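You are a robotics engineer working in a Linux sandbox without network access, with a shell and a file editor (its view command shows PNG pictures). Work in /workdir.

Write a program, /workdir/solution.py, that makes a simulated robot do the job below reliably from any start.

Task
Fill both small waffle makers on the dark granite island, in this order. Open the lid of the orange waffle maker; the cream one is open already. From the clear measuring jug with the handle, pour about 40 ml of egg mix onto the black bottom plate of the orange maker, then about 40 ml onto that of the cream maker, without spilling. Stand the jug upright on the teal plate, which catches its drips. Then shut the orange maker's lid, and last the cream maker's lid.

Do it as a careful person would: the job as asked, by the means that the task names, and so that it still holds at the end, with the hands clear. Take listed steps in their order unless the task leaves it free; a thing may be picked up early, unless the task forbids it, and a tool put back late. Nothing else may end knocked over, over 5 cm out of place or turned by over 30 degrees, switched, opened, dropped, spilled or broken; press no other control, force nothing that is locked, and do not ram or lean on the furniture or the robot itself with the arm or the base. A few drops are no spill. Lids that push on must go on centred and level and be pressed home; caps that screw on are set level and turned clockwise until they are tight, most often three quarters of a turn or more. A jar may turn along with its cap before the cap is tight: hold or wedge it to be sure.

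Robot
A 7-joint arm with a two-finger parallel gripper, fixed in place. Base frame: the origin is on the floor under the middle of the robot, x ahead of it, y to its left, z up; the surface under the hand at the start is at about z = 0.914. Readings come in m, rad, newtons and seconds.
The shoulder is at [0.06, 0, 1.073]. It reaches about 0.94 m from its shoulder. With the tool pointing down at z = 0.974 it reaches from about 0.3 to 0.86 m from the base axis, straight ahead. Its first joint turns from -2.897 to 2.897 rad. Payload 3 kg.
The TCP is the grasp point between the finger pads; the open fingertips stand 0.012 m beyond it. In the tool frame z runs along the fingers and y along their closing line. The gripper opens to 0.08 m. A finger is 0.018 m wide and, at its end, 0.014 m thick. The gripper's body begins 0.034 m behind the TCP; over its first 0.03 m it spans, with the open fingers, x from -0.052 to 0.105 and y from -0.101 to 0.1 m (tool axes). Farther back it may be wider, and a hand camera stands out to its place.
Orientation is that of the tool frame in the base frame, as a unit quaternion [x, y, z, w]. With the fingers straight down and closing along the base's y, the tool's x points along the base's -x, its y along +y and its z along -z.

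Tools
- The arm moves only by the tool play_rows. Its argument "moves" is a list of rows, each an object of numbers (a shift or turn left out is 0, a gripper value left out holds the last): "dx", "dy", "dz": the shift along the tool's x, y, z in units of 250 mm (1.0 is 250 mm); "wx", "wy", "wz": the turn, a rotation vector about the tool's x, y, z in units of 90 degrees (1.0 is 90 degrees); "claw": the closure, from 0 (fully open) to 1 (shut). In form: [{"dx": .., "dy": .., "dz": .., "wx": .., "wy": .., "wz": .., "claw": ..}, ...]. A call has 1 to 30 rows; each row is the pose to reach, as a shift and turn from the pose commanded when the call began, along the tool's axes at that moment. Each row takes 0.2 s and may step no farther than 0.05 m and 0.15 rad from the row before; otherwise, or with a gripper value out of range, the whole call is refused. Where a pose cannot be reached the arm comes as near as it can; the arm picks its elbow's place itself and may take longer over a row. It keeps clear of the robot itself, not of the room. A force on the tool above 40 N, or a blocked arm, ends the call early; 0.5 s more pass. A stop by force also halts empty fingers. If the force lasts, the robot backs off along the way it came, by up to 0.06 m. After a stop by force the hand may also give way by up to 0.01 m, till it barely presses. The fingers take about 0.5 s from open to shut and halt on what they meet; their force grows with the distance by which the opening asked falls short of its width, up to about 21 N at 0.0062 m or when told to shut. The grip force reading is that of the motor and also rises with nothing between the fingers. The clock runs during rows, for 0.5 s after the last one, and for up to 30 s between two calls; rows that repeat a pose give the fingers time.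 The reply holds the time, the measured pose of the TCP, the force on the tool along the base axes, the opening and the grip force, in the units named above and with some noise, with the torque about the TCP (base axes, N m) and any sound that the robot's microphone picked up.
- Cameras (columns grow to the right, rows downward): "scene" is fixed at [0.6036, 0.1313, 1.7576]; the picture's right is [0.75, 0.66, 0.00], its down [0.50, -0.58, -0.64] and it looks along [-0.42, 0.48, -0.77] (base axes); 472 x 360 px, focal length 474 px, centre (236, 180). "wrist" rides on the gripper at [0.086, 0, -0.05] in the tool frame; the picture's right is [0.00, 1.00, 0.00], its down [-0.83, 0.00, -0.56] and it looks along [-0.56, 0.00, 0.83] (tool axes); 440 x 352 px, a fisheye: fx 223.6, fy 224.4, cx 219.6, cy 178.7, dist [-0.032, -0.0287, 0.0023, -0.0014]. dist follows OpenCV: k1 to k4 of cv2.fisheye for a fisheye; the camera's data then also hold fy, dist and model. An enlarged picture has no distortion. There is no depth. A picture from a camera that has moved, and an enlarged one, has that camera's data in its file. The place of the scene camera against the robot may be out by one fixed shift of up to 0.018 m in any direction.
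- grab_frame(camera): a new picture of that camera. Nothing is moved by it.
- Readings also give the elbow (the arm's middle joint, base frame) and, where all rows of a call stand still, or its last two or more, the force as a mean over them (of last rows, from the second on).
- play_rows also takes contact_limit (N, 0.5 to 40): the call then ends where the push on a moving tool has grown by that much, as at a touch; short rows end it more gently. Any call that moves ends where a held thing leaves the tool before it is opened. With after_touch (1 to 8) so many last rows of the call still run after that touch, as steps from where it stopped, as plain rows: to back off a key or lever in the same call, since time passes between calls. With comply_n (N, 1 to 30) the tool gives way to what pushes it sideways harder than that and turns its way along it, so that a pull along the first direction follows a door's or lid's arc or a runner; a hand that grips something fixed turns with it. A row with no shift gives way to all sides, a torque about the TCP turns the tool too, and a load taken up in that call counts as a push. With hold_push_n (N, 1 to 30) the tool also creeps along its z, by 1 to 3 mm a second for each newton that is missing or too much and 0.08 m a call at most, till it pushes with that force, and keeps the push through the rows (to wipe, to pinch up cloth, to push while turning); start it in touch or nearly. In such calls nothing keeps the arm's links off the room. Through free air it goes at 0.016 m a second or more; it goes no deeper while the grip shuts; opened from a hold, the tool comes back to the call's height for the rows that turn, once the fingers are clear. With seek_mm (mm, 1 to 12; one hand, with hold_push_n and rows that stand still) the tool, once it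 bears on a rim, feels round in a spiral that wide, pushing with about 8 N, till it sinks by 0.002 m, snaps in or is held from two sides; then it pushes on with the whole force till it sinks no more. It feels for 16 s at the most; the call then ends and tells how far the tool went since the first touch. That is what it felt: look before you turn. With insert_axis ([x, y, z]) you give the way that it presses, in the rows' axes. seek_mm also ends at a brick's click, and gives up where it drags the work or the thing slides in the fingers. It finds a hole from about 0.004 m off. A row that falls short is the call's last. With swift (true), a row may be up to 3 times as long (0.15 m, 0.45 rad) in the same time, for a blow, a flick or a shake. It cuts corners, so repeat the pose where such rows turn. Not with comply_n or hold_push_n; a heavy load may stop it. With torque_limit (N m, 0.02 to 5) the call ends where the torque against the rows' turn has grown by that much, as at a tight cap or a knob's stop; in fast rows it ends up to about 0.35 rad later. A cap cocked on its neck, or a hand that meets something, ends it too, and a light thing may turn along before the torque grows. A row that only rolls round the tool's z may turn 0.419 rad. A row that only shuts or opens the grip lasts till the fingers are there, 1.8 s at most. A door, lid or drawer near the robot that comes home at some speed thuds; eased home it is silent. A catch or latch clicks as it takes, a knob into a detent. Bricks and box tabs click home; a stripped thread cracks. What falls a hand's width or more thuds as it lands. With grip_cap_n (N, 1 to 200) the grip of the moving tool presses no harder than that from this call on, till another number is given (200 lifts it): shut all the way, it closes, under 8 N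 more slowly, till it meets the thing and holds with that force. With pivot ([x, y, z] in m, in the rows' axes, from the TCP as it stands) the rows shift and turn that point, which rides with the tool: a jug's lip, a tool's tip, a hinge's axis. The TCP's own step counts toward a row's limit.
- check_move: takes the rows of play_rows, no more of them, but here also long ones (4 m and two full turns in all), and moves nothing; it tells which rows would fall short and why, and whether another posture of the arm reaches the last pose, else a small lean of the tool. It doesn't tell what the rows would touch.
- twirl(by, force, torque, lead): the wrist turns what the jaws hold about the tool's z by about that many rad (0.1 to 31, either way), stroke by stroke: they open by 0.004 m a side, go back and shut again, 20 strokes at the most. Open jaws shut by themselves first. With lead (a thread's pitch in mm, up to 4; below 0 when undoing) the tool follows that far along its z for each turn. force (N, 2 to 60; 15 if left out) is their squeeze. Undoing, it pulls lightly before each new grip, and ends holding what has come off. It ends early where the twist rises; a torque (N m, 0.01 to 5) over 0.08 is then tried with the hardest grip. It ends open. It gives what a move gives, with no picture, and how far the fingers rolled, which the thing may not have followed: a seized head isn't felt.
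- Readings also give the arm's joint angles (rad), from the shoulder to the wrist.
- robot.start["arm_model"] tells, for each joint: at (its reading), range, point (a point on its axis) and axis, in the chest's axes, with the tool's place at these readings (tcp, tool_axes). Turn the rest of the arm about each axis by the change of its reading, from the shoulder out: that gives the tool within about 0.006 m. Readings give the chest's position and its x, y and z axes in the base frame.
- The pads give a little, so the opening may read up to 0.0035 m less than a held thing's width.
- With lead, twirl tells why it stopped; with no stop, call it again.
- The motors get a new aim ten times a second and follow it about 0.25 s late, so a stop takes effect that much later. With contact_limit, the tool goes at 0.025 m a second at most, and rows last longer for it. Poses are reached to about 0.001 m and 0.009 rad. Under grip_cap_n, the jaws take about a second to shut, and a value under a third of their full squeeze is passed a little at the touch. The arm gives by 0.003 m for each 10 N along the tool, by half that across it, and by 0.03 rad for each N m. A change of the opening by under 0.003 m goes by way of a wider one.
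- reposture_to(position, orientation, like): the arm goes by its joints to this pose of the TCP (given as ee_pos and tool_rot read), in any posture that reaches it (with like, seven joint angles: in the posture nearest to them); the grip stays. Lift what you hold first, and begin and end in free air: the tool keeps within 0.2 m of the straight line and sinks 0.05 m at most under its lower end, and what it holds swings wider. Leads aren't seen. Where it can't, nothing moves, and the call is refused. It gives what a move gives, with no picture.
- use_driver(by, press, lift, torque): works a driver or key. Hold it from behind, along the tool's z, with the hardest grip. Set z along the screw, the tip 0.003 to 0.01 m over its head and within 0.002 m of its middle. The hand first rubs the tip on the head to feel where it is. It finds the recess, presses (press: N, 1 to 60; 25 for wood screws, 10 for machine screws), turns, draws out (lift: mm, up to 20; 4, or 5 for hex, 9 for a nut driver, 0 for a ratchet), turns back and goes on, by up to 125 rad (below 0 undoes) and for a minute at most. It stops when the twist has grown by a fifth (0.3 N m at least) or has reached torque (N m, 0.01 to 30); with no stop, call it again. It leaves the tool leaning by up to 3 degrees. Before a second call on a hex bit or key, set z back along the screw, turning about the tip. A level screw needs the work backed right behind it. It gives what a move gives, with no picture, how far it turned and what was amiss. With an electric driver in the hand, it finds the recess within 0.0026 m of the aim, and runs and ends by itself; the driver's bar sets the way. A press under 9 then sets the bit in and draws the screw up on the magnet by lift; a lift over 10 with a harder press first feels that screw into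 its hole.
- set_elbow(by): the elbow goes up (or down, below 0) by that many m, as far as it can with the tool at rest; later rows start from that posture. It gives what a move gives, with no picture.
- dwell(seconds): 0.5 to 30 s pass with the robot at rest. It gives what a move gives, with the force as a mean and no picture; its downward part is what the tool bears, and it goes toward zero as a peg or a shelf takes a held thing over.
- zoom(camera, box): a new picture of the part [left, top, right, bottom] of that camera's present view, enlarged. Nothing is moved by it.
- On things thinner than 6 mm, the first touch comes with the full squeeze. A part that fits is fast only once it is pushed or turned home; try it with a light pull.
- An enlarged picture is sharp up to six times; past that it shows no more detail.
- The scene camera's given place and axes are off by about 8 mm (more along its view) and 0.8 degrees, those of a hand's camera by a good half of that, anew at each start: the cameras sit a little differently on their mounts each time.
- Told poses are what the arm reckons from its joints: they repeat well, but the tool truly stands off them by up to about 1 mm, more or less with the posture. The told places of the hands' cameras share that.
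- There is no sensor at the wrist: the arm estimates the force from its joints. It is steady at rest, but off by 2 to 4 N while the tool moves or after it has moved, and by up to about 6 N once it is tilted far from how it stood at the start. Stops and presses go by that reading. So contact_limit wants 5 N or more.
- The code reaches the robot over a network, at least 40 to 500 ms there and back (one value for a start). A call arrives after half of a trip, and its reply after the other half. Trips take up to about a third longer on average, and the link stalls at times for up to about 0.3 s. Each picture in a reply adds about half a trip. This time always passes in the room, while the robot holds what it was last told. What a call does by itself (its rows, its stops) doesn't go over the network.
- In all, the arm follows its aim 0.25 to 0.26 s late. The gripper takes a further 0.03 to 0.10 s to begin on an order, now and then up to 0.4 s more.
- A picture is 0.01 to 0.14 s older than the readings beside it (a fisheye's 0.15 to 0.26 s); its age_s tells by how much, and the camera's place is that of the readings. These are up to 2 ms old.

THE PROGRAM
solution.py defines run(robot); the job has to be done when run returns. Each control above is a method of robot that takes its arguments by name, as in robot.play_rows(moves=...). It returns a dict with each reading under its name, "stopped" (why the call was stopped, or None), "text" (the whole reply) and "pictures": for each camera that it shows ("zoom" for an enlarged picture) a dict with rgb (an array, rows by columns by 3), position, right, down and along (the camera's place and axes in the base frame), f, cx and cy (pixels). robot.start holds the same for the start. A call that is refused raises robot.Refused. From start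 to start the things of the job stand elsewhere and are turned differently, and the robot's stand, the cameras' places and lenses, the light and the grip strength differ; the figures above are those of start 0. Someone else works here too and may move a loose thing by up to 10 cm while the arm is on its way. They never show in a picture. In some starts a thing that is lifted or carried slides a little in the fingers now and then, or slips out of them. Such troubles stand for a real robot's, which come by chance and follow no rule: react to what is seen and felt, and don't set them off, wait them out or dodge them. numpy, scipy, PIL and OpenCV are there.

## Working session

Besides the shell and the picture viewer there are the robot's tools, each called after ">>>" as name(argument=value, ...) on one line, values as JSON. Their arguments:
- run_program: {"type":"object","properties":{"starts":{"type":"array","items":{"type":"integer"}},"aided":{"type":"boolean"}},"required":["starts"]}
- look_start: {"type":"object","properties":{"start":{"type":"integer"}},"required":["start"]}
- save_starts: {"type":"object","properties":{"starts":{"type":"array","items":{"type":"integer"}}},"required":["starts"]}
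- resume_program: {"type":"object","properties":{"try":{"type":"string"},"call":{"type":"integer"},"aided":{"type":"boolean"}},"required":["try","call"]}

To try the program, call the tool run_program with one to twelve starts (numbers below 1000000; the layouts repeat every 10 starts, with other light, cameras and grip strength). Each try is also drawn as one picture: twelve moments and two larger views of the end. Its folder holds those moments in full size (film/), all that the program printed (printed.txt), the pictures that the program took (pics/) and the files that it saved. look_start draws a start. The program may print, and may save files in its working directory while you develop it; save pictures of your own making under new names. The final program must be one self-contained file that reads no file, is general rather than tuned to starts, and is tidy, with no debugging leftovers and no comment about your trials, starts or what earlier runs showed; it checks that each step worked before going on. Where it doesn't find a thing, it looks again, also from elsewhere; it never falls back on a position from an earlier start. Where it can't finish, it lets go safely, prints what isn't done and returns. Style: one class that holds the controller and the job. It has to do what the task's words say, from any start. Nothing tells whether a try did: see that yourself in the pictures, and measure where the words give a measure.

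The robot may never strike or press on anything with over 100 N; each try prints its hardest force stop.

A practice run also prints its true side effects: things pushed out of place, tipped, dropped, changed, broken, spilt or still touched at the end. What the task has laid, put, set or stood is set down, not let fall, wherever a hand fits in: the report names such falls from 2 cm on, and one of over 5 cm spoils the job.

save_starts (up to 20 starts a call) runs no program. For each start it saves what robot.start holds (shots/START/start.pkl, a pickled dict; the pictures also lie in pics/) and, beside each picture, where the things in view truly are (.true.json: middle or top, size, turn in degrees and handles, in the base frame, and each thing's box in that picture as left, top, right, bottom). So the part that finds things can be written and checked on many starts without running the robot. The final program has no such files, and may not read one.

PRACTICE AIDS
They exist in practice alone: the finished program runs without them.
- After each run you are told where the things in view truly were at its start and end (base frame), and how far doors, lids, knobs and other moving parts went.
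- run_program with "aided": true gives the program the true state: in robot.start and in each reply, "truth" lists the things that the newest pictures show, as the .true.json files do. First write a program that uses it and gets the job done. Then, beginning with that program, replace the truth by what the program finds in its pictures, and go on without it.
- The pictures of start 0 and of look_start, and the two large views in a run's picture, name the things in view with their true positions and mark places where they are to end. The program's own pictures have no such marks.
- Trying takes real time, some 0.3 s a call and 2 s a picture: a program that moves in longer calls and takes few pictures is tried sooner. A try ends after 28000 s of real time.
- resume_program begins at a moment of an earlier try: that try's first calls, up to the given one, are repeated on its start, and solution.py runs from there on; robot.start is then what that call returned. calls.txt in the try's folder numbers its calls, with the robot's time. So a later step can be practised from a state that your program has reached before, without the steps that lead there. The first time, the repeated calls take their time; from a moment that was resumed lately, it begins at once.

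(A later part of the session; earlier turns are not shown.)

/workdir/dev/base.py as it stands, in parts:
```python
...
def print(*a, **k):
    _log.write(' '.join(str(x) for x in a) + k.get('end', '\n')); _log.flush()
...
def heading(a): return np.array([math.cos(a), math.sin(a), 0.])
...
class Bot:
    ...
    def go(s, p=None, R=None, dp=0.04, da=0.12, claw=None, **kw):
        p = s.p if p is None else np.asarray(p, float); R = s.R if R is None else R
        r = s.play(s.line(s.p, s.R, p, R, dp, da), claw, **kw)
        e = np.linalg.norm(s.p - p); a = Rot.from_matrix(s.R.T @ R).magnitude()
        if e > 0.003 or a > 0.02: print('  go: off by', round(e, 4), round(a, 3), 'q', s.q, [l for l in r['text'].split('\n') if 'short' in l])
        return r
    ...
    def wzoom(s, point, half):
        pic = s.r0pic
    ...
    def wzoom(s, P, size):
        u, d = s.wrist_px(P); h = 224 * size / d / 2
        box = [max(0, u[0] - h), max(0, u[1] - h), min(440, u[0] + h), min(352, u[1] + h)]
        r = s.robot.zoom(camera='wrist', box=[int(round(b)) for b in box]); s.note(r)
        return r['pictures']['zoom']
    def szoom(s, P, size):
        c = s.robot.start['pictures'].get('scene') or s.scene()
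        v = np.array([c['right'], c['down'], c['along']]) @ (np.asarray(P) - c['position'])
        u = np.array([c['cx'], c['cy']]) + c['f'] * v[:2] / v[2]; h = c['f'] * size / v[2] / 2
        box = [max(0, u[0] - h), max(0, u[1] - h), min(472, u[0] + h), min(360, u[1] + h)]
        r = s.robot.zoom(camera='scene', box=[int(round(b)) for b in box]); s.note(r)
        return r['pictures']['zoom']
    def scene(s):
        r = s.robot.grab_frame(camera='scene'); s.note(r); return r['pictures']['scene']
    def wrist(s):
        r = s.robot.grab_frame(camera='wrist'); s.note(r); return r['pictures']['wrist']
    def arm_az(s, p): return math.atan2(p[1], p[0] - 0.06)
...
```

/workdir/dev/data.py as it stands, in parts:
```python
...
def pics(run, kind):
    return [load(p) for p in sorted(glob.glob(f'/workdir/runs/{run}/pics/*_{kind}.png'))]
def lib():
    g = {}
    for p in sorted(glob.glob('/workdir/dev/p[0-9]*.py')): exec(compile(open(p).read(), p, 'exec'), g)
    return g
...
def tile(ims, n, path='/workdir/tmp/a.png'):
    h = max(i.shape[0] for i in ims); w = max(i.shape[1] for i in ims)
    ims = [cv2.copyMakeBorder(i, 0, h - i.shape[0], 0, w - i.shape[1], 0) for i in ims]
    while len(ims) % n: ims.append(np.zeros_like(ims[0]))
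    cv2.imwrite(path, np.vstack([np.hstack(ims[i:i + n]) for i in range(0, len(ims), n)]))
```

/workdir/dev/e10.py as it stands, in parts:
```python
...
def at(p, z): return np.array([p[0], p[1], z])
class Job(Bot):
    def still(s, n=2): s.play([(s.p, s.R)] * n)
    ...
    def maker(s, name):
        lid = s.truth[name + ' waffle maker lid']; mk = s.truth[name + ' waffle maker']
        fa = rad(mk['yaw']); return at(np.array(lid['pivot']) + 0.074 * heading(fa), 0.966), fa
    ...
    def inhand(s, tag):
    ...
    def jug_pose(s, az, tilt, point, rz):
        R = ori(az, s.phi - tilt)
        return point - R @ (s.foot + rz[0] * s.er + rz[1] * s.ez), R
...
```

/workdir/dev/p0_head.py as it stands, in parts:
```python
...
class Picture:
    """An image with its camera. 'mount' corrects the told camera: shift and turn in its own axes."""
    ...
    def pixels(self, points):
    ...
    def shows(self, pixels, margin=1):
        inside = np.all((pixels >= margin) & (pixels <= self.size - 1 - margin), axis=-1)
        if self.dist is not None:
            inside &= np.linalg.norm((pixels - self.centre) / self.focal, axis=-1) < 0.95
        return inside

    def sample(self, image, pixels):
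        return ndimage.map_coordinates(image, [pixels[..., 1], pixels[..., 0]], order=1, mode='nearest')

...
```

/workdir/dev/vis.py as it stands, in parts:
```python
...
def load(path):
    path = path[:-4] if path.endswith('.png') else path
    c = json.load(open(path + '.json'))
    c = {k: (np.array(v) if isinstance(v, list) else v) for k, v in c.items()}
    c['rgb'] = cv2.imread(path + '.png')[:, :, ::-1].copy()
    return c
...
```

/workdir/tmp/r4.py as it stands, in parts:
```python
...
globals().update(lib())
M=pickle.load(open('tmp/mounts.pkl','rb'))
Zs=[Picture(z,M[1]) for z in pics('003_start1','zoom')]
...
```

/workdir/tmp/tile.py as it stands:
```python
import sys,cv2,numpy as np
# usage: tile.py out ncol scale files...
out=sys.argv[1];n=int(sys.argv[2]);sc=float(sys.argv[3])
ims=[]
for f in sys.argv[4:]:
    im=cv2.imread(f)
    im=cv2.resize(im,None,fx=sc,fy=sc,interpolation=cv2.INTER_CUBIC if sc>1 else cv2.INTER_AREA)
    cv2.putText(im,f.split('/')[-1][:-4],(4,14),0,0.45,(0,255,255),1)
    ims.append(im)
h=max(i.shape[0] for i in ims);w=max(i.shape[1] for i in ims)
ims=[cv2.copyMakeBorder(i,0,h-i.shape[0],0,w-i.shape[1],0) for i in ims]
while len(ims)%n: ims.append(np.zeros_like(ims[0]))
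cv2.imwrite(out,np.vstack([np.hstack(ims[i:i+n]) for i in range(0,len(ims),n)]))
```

```bash
cd /workdir
for s in 1 2 3 4 5 7 8 9; do echo "== $s"; grep -E "SHORT|STOP|EXC|off by|jug moved|^lift|^45|^ratchet|^carry|^to plate|^toe|^down" runs/020_start$s/log.txt | cut -c1-130 | sed 's/ \[.*\]$//' ; grep "maker moved" runs/020_start$s/log.txt | grep -v "\[0. 0. 0.\]"; done
```

```text
== 1
jug moved
lift t 43.0 tilt 20 phi 20.3 pinch 0.0905 0.1185 0.001 gap 0.0218 20.4
45 t 58.2 tilt 10 phi 54.9 pinch 0.093 0.1219 0.0003 gap 0.0218 20.9
ratchet t 61.2 tilt 3 phi 63.8 pinch 0.0933 0.1229 0.0008 gap 0.0218 20.6
carry t 66.8 tilt 47 phi 66.3 pinch 0.0921 0.1235 0.0001 gap 0.0218 41.0
to plate t 122.4 tilt 40 phi 66.4 pinch 0.0922 0.123 0.0002 gap 0.0218 41.4
toe t 131.0 tilt 35 phi 66.2 pinch 0.0925 0.1234 0.0004 gap 0.0218 41.4
down t 136.6 tilt 2 phi 23.5 pinch 0.0921 0.1225 0.0004 gap 0.0218 41.0
  go: off by 0.0034 0.014 q
== 2
jug moved
lift t 47.0 tilt 21 phi 20.9 pinch 0.0917 0.1181 0.0004 gap 0.022 19.1
45 t 63.6 tilt 10 phi 54.9 pinch 0.0937 0.1209 -0.0002 gap 0.022 21.5
ratchet t 67.1 tilt 11 phi 71.7 pinch 0.0928 0.1222 0.0007 gap 0.022 21.2
carry t 72.9 tilt 46 phi 73.2 pinch 0.0936 0.1216 -0.0001 gap 0.022 37.6
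to plate t 135.4 tilt 40 phi 70.9 pinch 0.096 0.1272 0.0003 gap 0.0218 37.8
toe t 145.3 tilt 37 phi 73.0 pinch 0.0951 0.1285 0.0001 gap 0.0218 37.7
down t 151.4 tilt 0 phi 28.1 pinch 0.0932 0.13 -0.0 gap 0.022 37.7
== 3
jug moved
lift t 46.8 tilt 23 phi 23.1 pinch 0.0916 0.1187 0.0006 gap 0.0219 20.3
45 t 63.9 tilt 11 phi 55.9 pinch 0.0922 0.1224 0.0002 gap 0.0221 20.2
ratchet t 67.5 tilt 7 phi 67.4 pinch 0.0924 0.1243 -0.0005 gap 0.0219 19.7
carry t 73.8 tilt 50 phi 72.6 pinch 0.0932 0.1237 -0.0 gap 0.0219 25.3
to plate t 135.3 tilt 40 phi 72.4 pinch 0.0931 0.1243 -0.0 gap 0.0219 25.2
toe t 146.8 tilt 35 phi 72.1 pinch 0.0927 0.1246 -0.0002 gap 0.0219 24.9
down t 153.0 tilt 1 phi 28.2 pinch 0.093 0.124 0.0001 gap 0.0219 25.5
== 4
jug moved
lift t 54.9 tilt 20 phi 19.8 pinch 0.0903 0.1179 0.0008 gap 0.022 21.4
45 t 75.4 tilt 26 phi 70.8 pinch 0.0899 0.1235 0.0001 gap 0.022 21.1
ratchet t 78.8 tilt 22 phi 71.0 pinch 0.0892 0.1246 0.0002 gap 0.022 21.8
carry t 85.3 tilt 45 phi 71.2 pinch 0.0898 0.1235 0.0006 gap 0.022 37.5
to plate t 156.0 tilt 40 phi 70.9 pinch 0.0891 0.124 0.0003 gap 0.022 37.9
toe t 167.2 tilt 35 phi 70.9 pinch 0.0885 0.1249 0.001 gap 0.022 37.2
down t 174.2 tilt 2 phi 28.5 pinch 0.0889 0.1228 0.0014 gap 0.022 37.7
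== 5
jug moved
lift t 47.6 tilt 28 phi 28.1 pinch 0.0903 0.1203 0.0003 gap 0.022 20.2
45 t 64.8 tilt 23 phi 68.1 pinch 0.0917 0.1227 -0.0003 gap 0.022 19.6
ratchet t 67.7 tilt 29 phi 80.3 pinch 0.0913 0.1239 0.0003 gap 0.022 19.8
carry t 72.5 tilt 45 phi 80.2 pinch 0.091 0.1242 -0.0002 gap 0.022 32.7
to plate t 135.3 tilt 39 phi 80.1 pinch 0.0911 0.1225 0.0003 gap 0.022 32.7
toe t 145.5 tilt 34 phi 80.0 pinch 0.0906 0.1235 0.0005 gap 0.022 32.3
down t 151.7 tilt 2 phi 37.0 pinch 0.0922 0.1221 0.0003 gap 0.022 33.3
== 7
jug moved
lift t 48.6 tilt 17 phi 16.9 pinch 0.0908 0.1189 0.0006 gap 0.022 21.6
45 t 67.1 tilt 11 phi 56.1 pinch 0.092 0.1231 0.0003 gap 0.0216 19.3
ratchet t 71.5 tilt 12 phi 71.9 pinch 0.0928 0.1226 0.0001 gap 0.022 21.3
carry t 77.5 tilt 46 phi 73.2 pinch 0.0928 0.1235 0.0001 gap 0.022 43.0
to plate t 140.7 tilt 39 phi 73.1 pinch 0.092 0.1241 0.0006 gap 0.022 43.0
toe t 150.9 tilt 34 phi 73.0 pinch 0.0922 0.124 -0.0004 gap 0.022 42.8
down t 157.1 tilt 2 phi 30.1 pinch 0.0925 0.1222 -0.0003 gap 0.022 43.2
== 8
jug moved
STOP stopped in row 13: the held thing left the tool; the commanded pose is now the measured one
  go: off by 0.0076 0.007 q
lift t 40.5 tilt 0 phi 0.2 pinch 0.063 0.1712 0.0002 gap 0.0 30.9
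45 t 61.3 tilt 0 phi 44.8 pinch -0.1857 0.2765 0.0383 gap 0.0 30.4
ratchet t 65.2 tilt 0 phi 68.6 pinch -0.1857 0.2767 0.0361 gap 0.0 31.4
carry t 70.9 tilt 0 phi 23.6 pinch -0.1862 0.2772 0.0362 gap 0.0 31.0
SHORT ['out of reach, approached as far as the arm can: row 19 (row 19: the arm is stretched; short by 0.017 m and 0.052 rad)'] [ 
  travel: off by 0.0497 0.175 q [ 0.906  0.956 -0.213  0.452  0.321  2.046 -2.705] ['out of reach, approached as far as the arm ca
SHORT ['out of reach, approached as far as the arm can: row 1 (row 1: the arm is stretched; short by 0.006 m and 0.017 rad)'] [ 0.
EXC Refused('row 1 steps farther than a row can; nothing moved')
== 9
jug moved
lift t 42.9 tilt 24 phi 23.8 pinch 0.0914 0.1185 0.0 gap 0.0221 19.5
45 t 65.1 tilt 22 phi 67.0 pinch 0.0913 0.1226 0.0001 gap 0.0218 19.6
ratchet t 67.7 tilt 23 phi 74.7 pinch 0.0917 0.1222 0.0006 gap 0.0221 19.1
carry t 72.6 tilt 52 phi 82.0 pinch 0.0926 0.1222 0.0002 gap 0.0218 24.2
to plate t 133.4 tilt 40 phi 82.0 pinch 0.0928 0.1224 0.0002 gap 0.0218 24.0
toe t 143.4 tilt 35 phi 81.7 pinch 0.0925 0.1223 -0.0004 gap 0.0218 23.6
down t 149.5 tilt 1 phi 37.7 pinch 0.0934 0.1216 0.0002 gap 0.0218 23.4
```

```bash
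cd /workdir && grep -h "jug moved" runs/020_start*/log.txt | tr '\n' ' '; echo; cut -c1-100 runs/020_start2/log.txt | sed -n 4,24p; cut -c1-100 runs/020_start8/log.txt | head -8; cut -c1-100 runs/016_start8/log.txt | sed -n 4,16p;  cut -c1-100 runs/020_start4/log.txt | sed -n 4,12p
```

```text
jug moved [0. 0. 0.] jug moved [0. 0. 0.] jug moved [0. 0. 0.] jug moved [0. 0. 0.] jug moved [0. 0. 0.] jug moved [0. 0. 0.] jug moved [0. 0. 0.] jug moved [0. 0. 0.] 
shut t 42.3 tilt 0 phi -0.1 pinch 0.0913 0.1183 -0.0006 gap 0.022 18.5 [ 1.2 -0.4  0.6  2.6  0.3  1.
lift t 47.0 tilt 21 phi 20.9 pinch 0.0917 0.1181 0.0004 gap 0.022 19.1 [ 1.2 -0.5  0.5  2.5  0.3  1.
hub t 54.5 tilt 23 phi 23.2 pinch 0.0919 0.1187 0.0002 gap 0.022 18.6 [ 1.  -0.4  0.   2.2  0.   1.4
turned t 58.3 tilt 23 phi 23.2 pinch 0.0923 0.1182 0.0001 gap 0.022 18.9 [ 0.9 -0.4  0.1  2.2  0.   
45 t 63.6 tilt 10 phi 54.9 pinch 0.0937 0.1209 -0.0002 gap 0.022 21.5 [ 0.8 -0.5  0.4  2.4 -0.6  1.2
ratchet t 67.1 tilt 11 phi 71.7 pinch 0.0928 0.1222 0.0007 gap 0.022 21.2 [ 0.7 -0.5  0.6  2.4 -0.8 
carry t 72.9 tilt 46 phi 73.2 pinch 0.0936 0.1216 -0.0001 gap 0.022 37.6 [ 0.8 -0.5  0.3  2.3 -0.3  
above t 79.2 tilt 50 phi 72.9 pinch 0.0927 0.1215 0.0004 gap 0.022 37.7 [ 1.1 -0.6  0.   2.4 -0.2  1
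near t 83.1 tilt 62 phi 70.7 pinch 0.0958 0.1281 0.0006 gap 0.0218 38.0 [ 1.1 -0.3 -0.1  2.2 -0.1  1
after t 102.2 tilt 50 phi 70.8 pinch 0.0952 0.1276 -0.0004 gap 0.0218 38.3 [ 1.1 -0.5  0.   2.3 -0.2
above t 106.5 tilt 50 phi 70.7 pinch 0.0958 0.128 -0.0005 gap 0.0218 38.1 [ 1.2 -0.5  0.1  2.3 -0.2 
near t 110.5 tilt 64 phi 71.1 pinch 0.096 0.1278 0.0002 gap 0.0218 38.2 [ 1.2 -0.2  0.1  2.1 -0.1  1
after t 130.5 tilt 50 phi 71.0 pinch 0.0956 0.1271 -0.0001 gap 0.0218 38.2 [ 1.2 -0.5  0.1  2.3 -0.2
to plate t 135.4 tilt 40 phi 70.9 pinch 0.096 0.1272 0.0003 gap 0.0218 37.8 [ 1.3 -0.1  0.1  2.   0.
over plate t 139.9 tilt 35 phi 70.9 pinch 0.0957 0.1271 -0.0 gap 0.0218 37.8 [ 1.4  0.7  0.1  0.9 -0
toe t 145.3 tilt 37 phi 73.0 pinch 0.0951 0.1285 0.0001 gap 0.0218 37.7 [ 1.4  0.7  0.1  1.2 -0.1  0
down t 151.4 tilt 0 phi 28.1 pinch 0.0932 0.13 -0.0 gap 0.022 37.7 [ 1.4  0.4  0.1  1.7 -0.   0.5 -3
[-1.0, -0.6, 2.9]
([0.192, 0.823, 0.993], -99.0, 0, [[0.179, 0.744, 1.0]], [0.92, 1.065]) [0.195 0.84  0.921]
  maker moved [0. 0. 0.]
lid orange 0.0499 2.4 -0.0 [-0.001  0.     0.   ] 0
  maker moved [0. 0. 0.]
lid orange 0.05 99.2 102.0 [0.    0.001 0.   ] 0
jug moved [0. 0. 0.]
shut t 36.4 tilt 0 phi 0.3 pinch 0.091 0.1184 -0.0 gap 0.0218 19.9 [ 1.2 -0.5  0.2  2.6  0.1  1.   1
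STOP stopped in row 13: the held thing left the tool; the commanded pose is now the measured one
  go: off by 0.0076 0.007 q [ 1.171 -0.548  0.19   2.564  0.115  1.115  1.37 ] []
lift t 40.5 tilt 0 phi 0.2 pinch 0.063 0.1712 0.0002 gap 0.0 30.9 [ 1.2 -0.5  0.2  2.6  0.1  1.1  1.
hub t 45.9 tilt 0 phi 0.0 pinch 0.2175 0.2764 0.0049 gap 0.0 31.5 [ 1.  -0.4 -0.   2.2 -0.   1.4  1.
  elbow [ 0.99  -0.433  0.01 ] [ 0.99  -0.433  0.01 ] 0.0005 0.9
jug moved [0. 0. 0.]
shut t 33.1 tilt 0 phi -0.2 pinch 0.0901 0.119 -0.0004 gap 0.0218 39.6 [ 1.11  -0.489  0.271  2.651 
lift t 37.1 tilt 0 phi 0.2 pinch 0.0903 0.1185 -0.0004 gap 0.0218 40.0 [ 1.122 -0.553  0.23   2.543 
hub t 42.5 tilt 0 phi -0.2 pinch 0.0898 0.1192 -0.0002 gap 0.0218 40.3 [ 0.972 -0.449  0.028  2.22  
  elbow [ 1.515 -0.492 -0.412] [ 1.278 -0.459 -0.222] 0.0003 1.2
turned t 53.2 tilt 4 phi 4.3 pinch 0.0897 0.1194 0.0002 gap 0.0218 39.9 [ 1.278 -0.459 -0.223  2.22 
45 t 58.0 tilt 40 phi 85.1 pinch 0.0738 0.0071 0.0004 gap 0.0218 40.4 [ 1.166 -0.482  0.134  2.365 -
ratchet t 60.2 tilt 33 phi 71.4 pinch 0.0877 0.0228 -0.0002 gap 0.0218 39.5 [ 1.178 -0.487  0.087  2
  elbow [ 1.199 -0.485  0.002] [ 1.199 -0.485  0.002] 0.0002 0.9
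carry t 63.7 tilt 21 phi 47.4 pinch 0.1015 0.0573 0.0002 gap 0.0218 40.3 [ 1.199 -0.485  0.002  2.30
  elbow [ 1.443 -0.442 -0.293] [ 1.445 -0.443 -0.293] 0.0001 0.8
above t 69.4 tilt 8 phi 5.4 pinch 0.0896 0.1199 0.0005 gap 0.0218 39.9 [ 1.445 -0.443 -0.293  2.217 
jug moved [0. 0. 0.]
shut t 49.6 tilt 0 phi 0.0 pinch 0.0898 0.1191 0.0002 gap 0.022 18.7 [ 1.2 -0.7  0.5  2.7  0.4  1.1 
lift t 54.9 tilt 20 phi 19.8 pinch 0.0903 0.1179 0.0008 gap 0.022 21.4 [ 1.2 -0.8  0.5  2.6  0.3  1.
hub t 64.2 tilt 31 phi 31.0 pinch 0.0901 0.1191 0.0004 gap 0.022 21.2 [ 0.9 -0.4 -0.   2.2 -0.   1.4
turned t 69.4 tilt 31 phi 31.2 pinch 0.0906 0.1191 0.0003 gap 0.022 21.6 [ 0.9 -0.4  0.   2.2  0.   
45 t 75.4 tilt 26 phi 70.8 pinch 0.0899 0.1235 0.0001 gap 0.022 21.1 [ 0.7 -0.5  0.4  2.4 -0.6  1.3 
ratchet t 78.8 tilt 22 phi 71.0 pinch 0.0892 0.1246 0.0002 gap 0.022 21.8 [ 0.7 -0.5  0.4  2.4 -0.7 
carry t 85.3 tilt 45 phi 71.2 pinch 0.0898 0.1235 0.0006 gap 0.022 37.5 [ 0.8 -0.5  0.2  2.3 -0.4  1
above t 93.3 tilt 50 phi 71.0 pinch 0.0887 0.1246 0.0005 gap 0.022 37.9 [ 1.1 -0.6 -0.1  2.4 -0.2  1
```

```bash
cd /workdir
grep -nE "zoom|dwell" runs/020_start5/calls.txt | head -12
cat > dev/e12.py <<'EOF'
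def dump(b):
    lip = (-0.068, 0.145); az = b.arm_az(b.p) - 0.6
    P = np.array([0.06, 0, 1.1]) + 0.5 * heading(b.arm_az(b.p) - 0.45)
    b.go(*b.jug_pose(az, 50, at(P, 1.15), lip), dp=0.02, da=0.05)
    b.go(*b.jug_pose(az, 110, P, lip), dp=0.02, da=0.04); b.robot.dwell(seconds=15); b.wrist()
def fill(b, name, tilts, wait):
    O, fa = b.maker(name); az = fa + math.pi - 0.4; h = heading(az); lip = (-0.068, 0.145)
    b.go(*b.jug_pose(az, 55, O - 0.03 * h + 0.10 * Z, lip), dp=0.02, da=0.05)
    b.go(*b.jug_pose(az, tilts[0] - 3, O - 0.012 * h + 0.04 * Z, lip), dp=0.01, da=0.03); b.wzoom(O, 0.14)
    for t in tilts:
        b.go(*b.jug_pose(az, t, O - 0.012 * h + 0.035 * Z, lip), dp=0.005, da=0.01)
        for w in wait:
            b.robot.dwell(seconds=w); b.wzoom(O, 0.14)
        print(name, t, round(b.phi - math.degrees(math.atan2(b.R[2, 0], -b.R[2, 2])), 2), b.r['time'])
    b.go(*b.jug_pose(az, 60, O - 0.012 * h + 0.04 * Z, lip), dp=0.01, da=0.04); b.robot.dwell(seconds=2); b.wzoom(O, 0.14); b.szoom(O, 0.14)
    for back, t in ((0.07, 62), (0.12, 55)):
        b.go(*b.jug_pose(az, t, O - back * h + 0.05 * Z, lip), dp=0.01, da=0.04); b.still(); b.wzoom(O, 0.14)
    b.go(*b.jug_pose(az, 50, O - 0.05 * h + 0.1 * Z, lip), dp=0.02, da=0.04)
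def run(robot):
    b = Job(robot); b.claw = 1.0; b.wrist(); b.scene(); b.inhand('start')
    for name, tilts in PLAN: fill(b, name, tilts, (2, 6))
    dump(b)
EOF
(cat dev/base.py dev/e10.py dev/e12.py; echo "PLAN=[]") > solution.py; sed -n 40,56p runs/020_start5/calls.txt
```

```text
47:47 68.3 s zoom
52:52 73.1 s zoom
60:60 84.0 s zoom
62:62 89.0 s dwell
64:64 93.0 s dwell
66:66 97.1 s dwell
77:77 110.9 s zoom
79:79 117.3 s dwell
81:81 121.7 s dwell
83:83 125.5 s dwell
40 59.6 s grab_frame
41 63.6 s play_rows
42 64.8 s play_rows
43 65.0 s grab_frame
44 66.5 s play_rows
45 67.7 s play_rows
46 67.9 s grab_frame
47 68.3 s zoom
48 70.3 s play_rows
49 71.4 s set_elbow
50 72.5 s play_rows
51 72.7 s grab_frame
52 73.1 s zoom
53 77.1 s play_rows
54 78.2 s set_elbow
55 79.3 s play_rows
56 79.6 s grab_frame
```

>>> resume_program(try="020_start5", call=55, aided=true)

```text
start 5: the program ran to its end; ended at 107 s after 8 calls; force stops 0; side effects: jug tipped; spilled 150 ml or g; jug is still touched; something was spilt; picture: runs/021_start5/film.png
truly, at the start (base frame, m): orange waffle maker lid middle [0.474, 0.413, 0.981], turned to -0.0 degrees (shut 0.0, open 102.0); measuring jug middle [0.09, 0.327, 0.986], turned 165.0 degrees; orange waffle maker middle [0.481, 0.422, 0.942], turned -126.0 degrees; cream waffle maker middle [0.37, 0.495, 0.943], turned -120.0 degrees; side plate middle [0.22, 0.695, 0.924], turned -180.0 degrees; cream waffle maker lid middle [0.417, 0.576, 1.035], turned to 102.0 degrees (shut 0.0, open 102.0)
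truly, at the end (base frame, m): orange waffle maker lid middle [0.538, 0.498, 1.035], turned to 102.0 degrees (shut 0.0, open 102.0); measuring jug middle [0.479, 0.193, 1.201], turned 16.0 degrees; orange waffle maker middle [0.481, 0.423, 0.943], turned -127.0 degrees; cream waffle maker middle [0.37, 0.495, 0.943], turned -120.0 degrees; side plate middle [0.22, 0.695, 0.924], turned -180.0 degrees; cream waffle maker lid middle [0.417, 0.576, 1.035], turned to 102.0 degrees (shut 0.0, open 102.0)
truly, parts that move: orange waffle maker lid turns from 0 (shut) to 102 (open) degrees: -0 at the start, -0 to 102 on the way, 102 at the end; cream waffle maker lid turns from 0 (shut) to 102 (open) degrees: 102 at the start, 102 to 102 on the way, 102 at the end
```

```bash
cd /workdir && (cat dev/base.py dev/e10.py dev/e12.py; echo "PLAN=[('orange',(68,69,70,71,72))]") > solution.py
```

```text
(no output)
```

>>> resume_program(try="020_start5", call=55, aided=true)

```text
start 5: the program ran to its end; ended at 182 s after 48 calls; force stops 0; side effects: jug tipped; spilled 108 ml or g; jug is still touched; something was spilt; picture: runs/022_start5/film.png
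truly, at the start (base frame, m): orange waffle maker lid middle [0.474, 0.413, 0.981], turned to -0.0 degrees (shut 0.0, open 102.0); measuring jug middle [0.09, 0.327, 0.986], turned 165.0 degrees; orange waffle maker middle [0.481, 0.422, 0.942], turned -126.0 degrees; cream waffle maker middle [0.37, 0.495, 0.943], turned -120.0 degrees; side plate middle [0.22, 0.695, 0.924], turned -180.0 degrees; cream waffle maker lid middle [0.417, 0.576, 1.035], turned to 102.0 degrees (shut 0.0, open 102.0)
truly, at the end (base frame, m): orange waffle maker lid middle [0.537, 0.497, 1.035], turned to 102.0 degrees (shut 0.0, open 102.0); measuring jug middle [0.475, 0.2, 1.202], turned 17.0 degrees; orange waffle maker middle [0.481, 0.423, 0.943], turned -127.0 degrees; cream waffle maker middle [0.37, 0.495, 0.943], turned -120.0 degrees; side plate middle [0.22, 0.695, 0.924], turned -180.0 degrees; cream waffle maker lid middle [0.417, 0.576, 1.035], turned to 102.0 degrees (shut 0.0, open 102.0)
truly, parts that move: orange waffle maker lid turns from 0 (shut) to 102 (open) degrees: -0 at the start, -0 to 102 on the way, 102 at the end; cream waffle maker lid turns from 0 (shut) to 102 (open) degrees: 102 at the start, 102 to 102 on the way, 102 at the end
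```

```bash
cd /workdir && cat runs/022_start5/log.txt; python3 tmp/tile.py tmp/a.png 5 0.72 $(ls runs/022_start5/pics/*zoom.png | tail -15)
```

```text
start t 81.2 tilt 50 phi 80.1 pinch 0.0904 0.1233 0.0001 gap 0.022 32.6 [ 1.2 -0.7 -0.2  2.5 -0.5  0.9 -2.4]
orange 68 68.11 87.0
orange 69 69.0 98.3
orange 70 70.09 109.6
orange 71 70.96 121.0
orange 72 71.77 132.3
```

View /workdir/tmp/a.png

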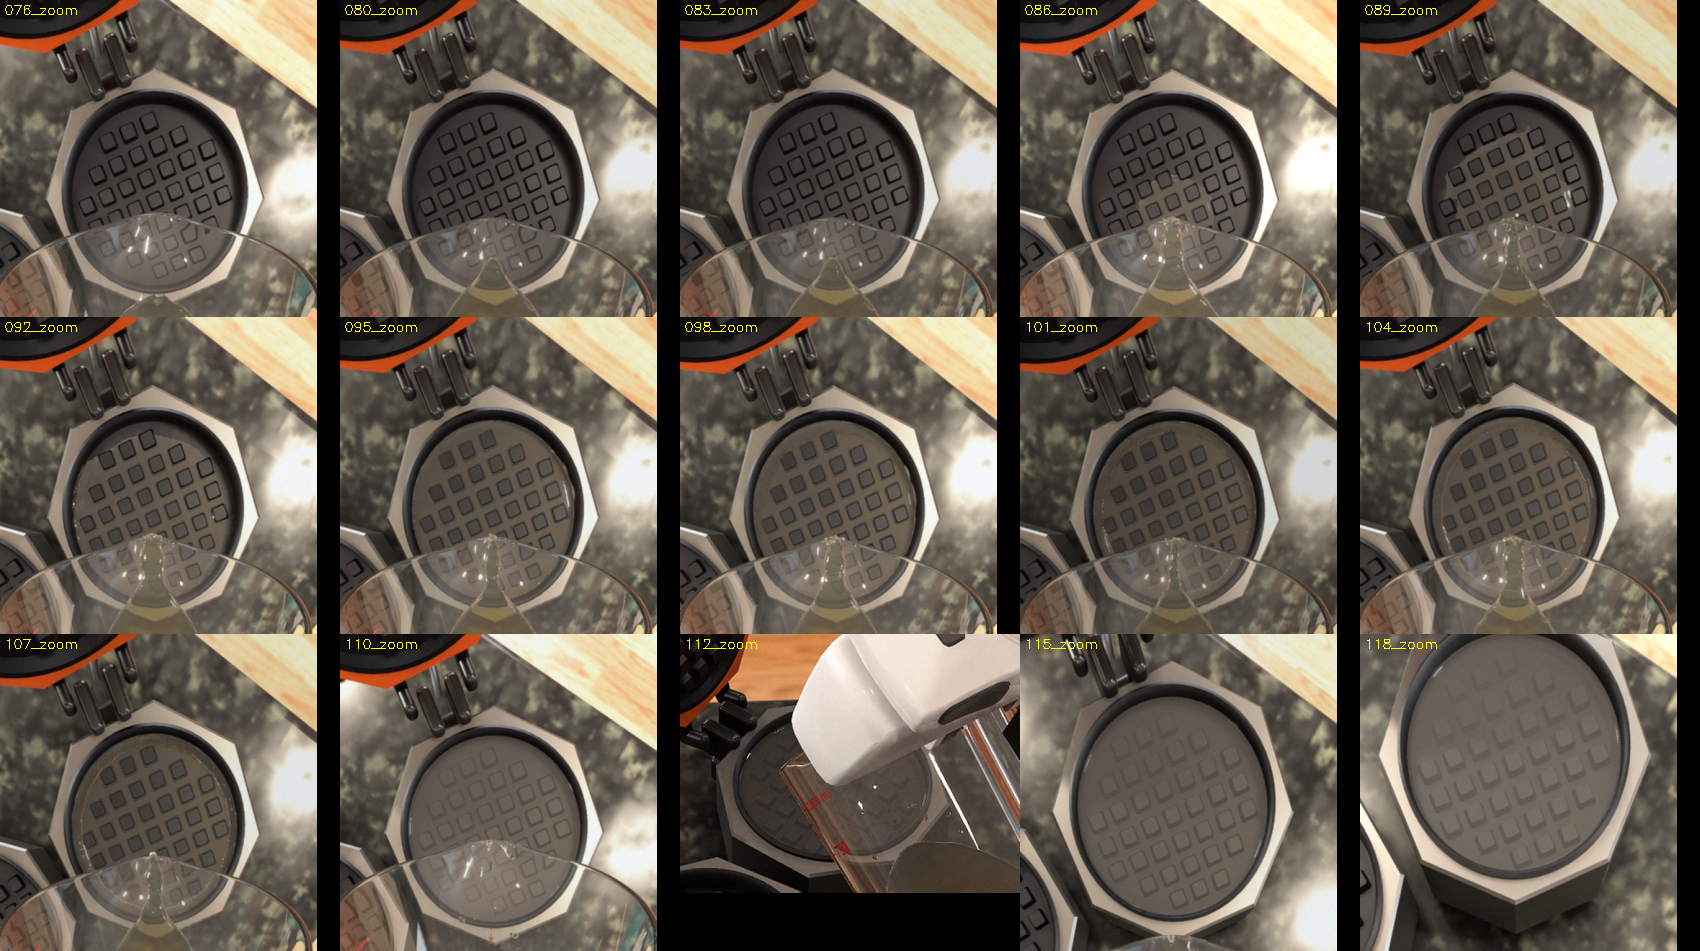

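```bash
cd /workdir
(cat dev/base.py dev/e10.py dev/e12.py; echo "PLAN=[('orange',(69,70,70.9))]") > solution.py
```

```text
(no output)
```

>>> resume_program(try="020_start5", call=55, aided=true)

```text
start 5: the program ran to its end; ended at 159 s after 38 calls; force stops 0; side effects: jug tipped; spilled 121 ml or g; jug is still touched; something was spilt; picture: runs/023_start5/film.png
truly, at the start (base frame, m): orange waffle maker lid middle [0.474, 0.413, 0.981], turned to -0.0 degrees (shut 0.0, open 102.0); measuring jug middle [0.09, 0.327, 0.986], turned 165.0 degrees; orange waffle maker middle [0.481, 0.422, 0.942], turned -126.0 degrees; cream waffle maker middle [0.37, 0.495, 0.943], turned -120.0 degrees; side plate middle [0.22, 0.695, 0.924], turned -180.0 degrees; cream waffle maker lid middle [0.417, 0.576, 1.035], turned to 102.0 degrees (shut 0.0, open 102.0)
truly, at the end (base frame, m): orange waffle maker lid middle [0.537, 0.497, 1.035], turned to 102.0 degrees (shut 0.0, open 102.0); measuring jug middle [0.476, 0.2, 1.201], turned 16.0 degrees; orange waffle maker middle [0.481, 0.423, 0.943], turned -127.0 degrees; cream waffle maker middle [0.37, 0.495, 0.943], turned -120.0 degrees; side plate middle [0.22, 0.695, 0.924], turned -180.0 degrees; cream waffle maker lid middle [0.417, 0.576, 1.035], turned to 102.0 degrees (shut 0.0, open 102.0)
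truly, parts that move: orange waffle maker lid turns from 0 (shut) to 102 (open) degrees: -0 at the start, -0 to 102 on the way, 102 at the end; cream waffle maker lid turns from 0 (shut) to 102 (open) degrees: 102 at the start, 102 to 102 on the way, 102 at the end
```

```bash
cd /workdir && cat runs/023_start5/log.txt; python3 tmp/tile.py tmp/a.png 3 1 $(ls runs/023_start5/pics/*zoom.png | tail -5 | sed 3d) $(ls runs/022_start5/pics/*zoom.png | tail -5 | sed -n '1p;4p')
```

```text
start t 81.2 tilt 50 phi 80.1 pinch 0.0904 0.1233 0.0001 gap 0.022 32.6 [ 1.2 -0.7 -0.2  2.5 -0.5  0.9 -2.4]
orange 69 69.23 87.1
orange 70 70.12 98.4
orange 70.9 70.63 109.7
```

View /workdir/tmp/a.png

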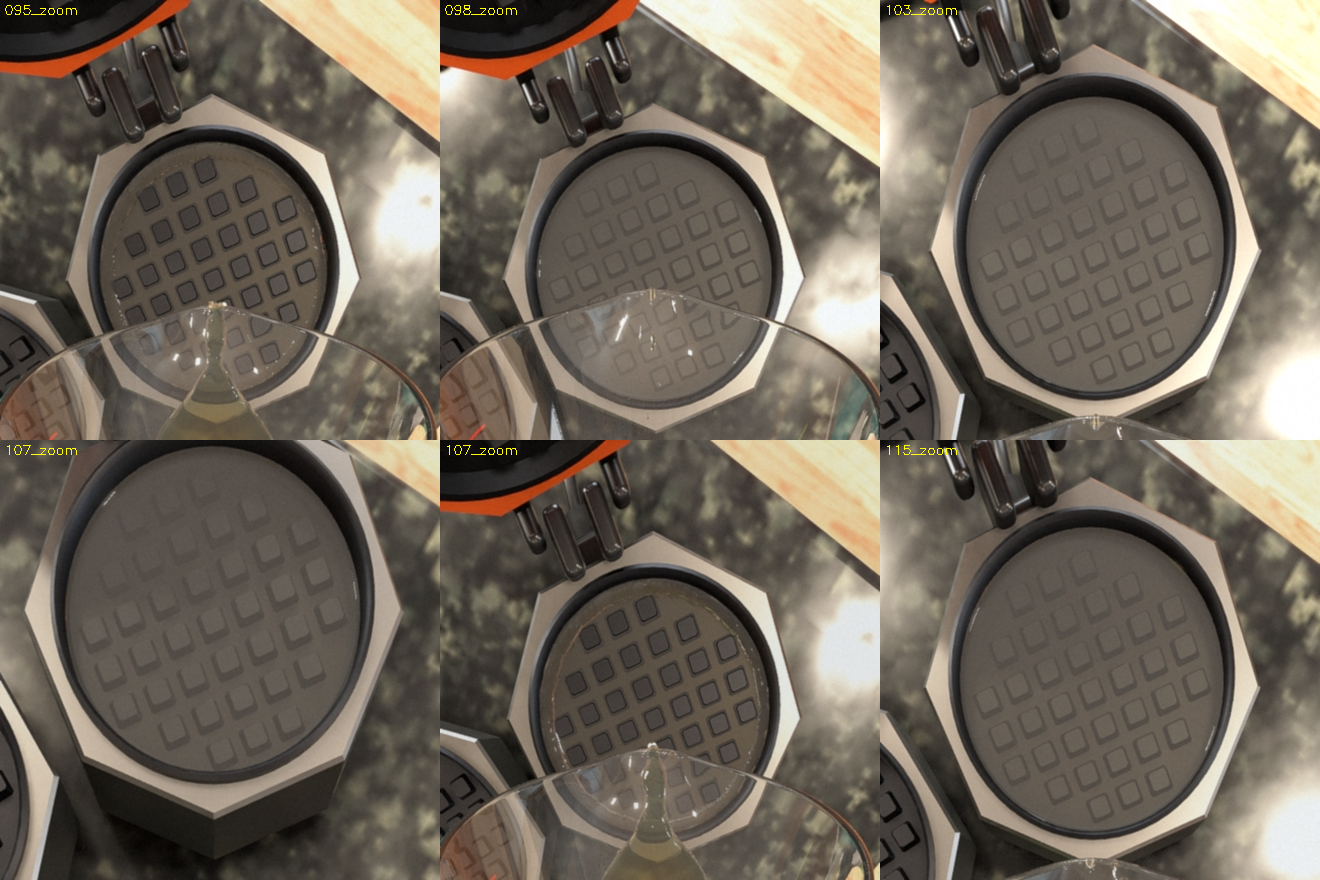

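```bash
cd /workdir
cat > tmp/t_lev.py <<'EOF'
import sys; sys.path.insert(0,'dev')
from data import *
from scipy.optimize import minimize
L=lib(); Picture=L['Picture']; heading=L['heading']
M=pickle.load(open('tmp/mounts.pkl','rb'))
def ring(P,c,r,z,ang):
    pts=np.stack([c[0]+r*np.cos(ang),c[1]+r*np.sin(ang),np.full_like(ang,z)],-1)
    u=P.pixels(pts); return P.sample(P.lg,u),P.shows(u)
def edge(P,c,r,z,ang,d=0.0005):
    a,ok=ring(P,c,r+d,z,ang); b,_=ring(P,c,r-d,z,ang); return (a-b)[ok]
ang=np.radians(np.arange(0,360,3.))
ims=[]
for run in ('023_start5','022_start5'):
    Z=pics(run,'zoom'); Ps=[Picture(z,M[5]) for z in (Z[-4],Z[-2],Z[-1])]
    for P in Ps: P.lg=np.log(cv2.GaussianBlur(P.grey,(0,0),0.8)+10)
    c0=np.array([0.474,0.414])
    best=None
    for dx in (-.002,0,.002):
      for dy in (-.002,0,.002):
        f=lambda v:-sum(np.clip(edge(P,v[:2]/1e3,v[2]/1e3,v[3]/1e3,ang),-.1,.5).mean() for P in Ps)
        x0=np.r_[c0*1e3+[dx*1e3,dy*1e3],53,966]
        r=minimize(f,x0,method='Nelder-Mead',options=dict(initial_simplex=np.vstack([x0,x0+np.eye(4)])))
        if best is None or r.fun<best.fun: best=r
    print(run,'rim',best.x,best.fun); c=best.x[:2]/1e3
    far=math.radians(31)+np.radians(np.arange(-120,121,3.))
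    res=[]
    for z in np.arange(0.950,0.966,0.0002):
        for r in np.arange(0.043,0.051,0.0001):
            res.append((-sum(np.clip(edge(P,c,r,z,far),-.5,.1).mean() for P in Ps),z,r))
    res.sort(reverse=True); print(np.array(res[:3]).round(4))
    for P in Ps:
        print(' eye',(P.eye-np.r_[c,0.966]).round(3))
        a=np.radians(np.arange(0,360,1.)); rr=np.arange(0.040,0.060,0.0001)
        pts=np.stack([c[0]+rr[:,None]*np.cos(a),c[1]+rr[:,None]*np.sin(a),np.full((len(rr),360),0.966)],-1)
        u=P.pixels(pts).astype(np.float32); ims.append(cv2.remap(P.rgb[:,:,::-1].copy(),u[...,0],u[...,1],cv2.INTER_CUBIC).clip(0,255).astype(np.uint8))
tile(ims,3)
EOF
python3 tmp/t_lev.py
```

```text
023_start5 rim [473.8802 411.5509  53.0521 963.6194] -1.2440762519836426
[[1.2783 0.9596 0.0497]
 [1.2774 0.9598 0.0496]
 [1.2773 0.9598 0.0497]]
 eye [-0.036 -0.023  0.244]
 eye [-0.081 -0.048  0.256]
 eye [-0.146 -0.086  0.252]
022_start5 rim [473.6654 411.4521  52.9976 964.2204] -1.248200535774231
[[1.2063 0.9618 0.0497]
 [1.2042 0.9616 0.0498]
 [1.1959 0.9614 0.0499]]
 eye [-0.036 -0.023  0.244]
 eye [-0.081 -0.047  0.256]
 eye [-0.144 -0.086  0.25 ]
```

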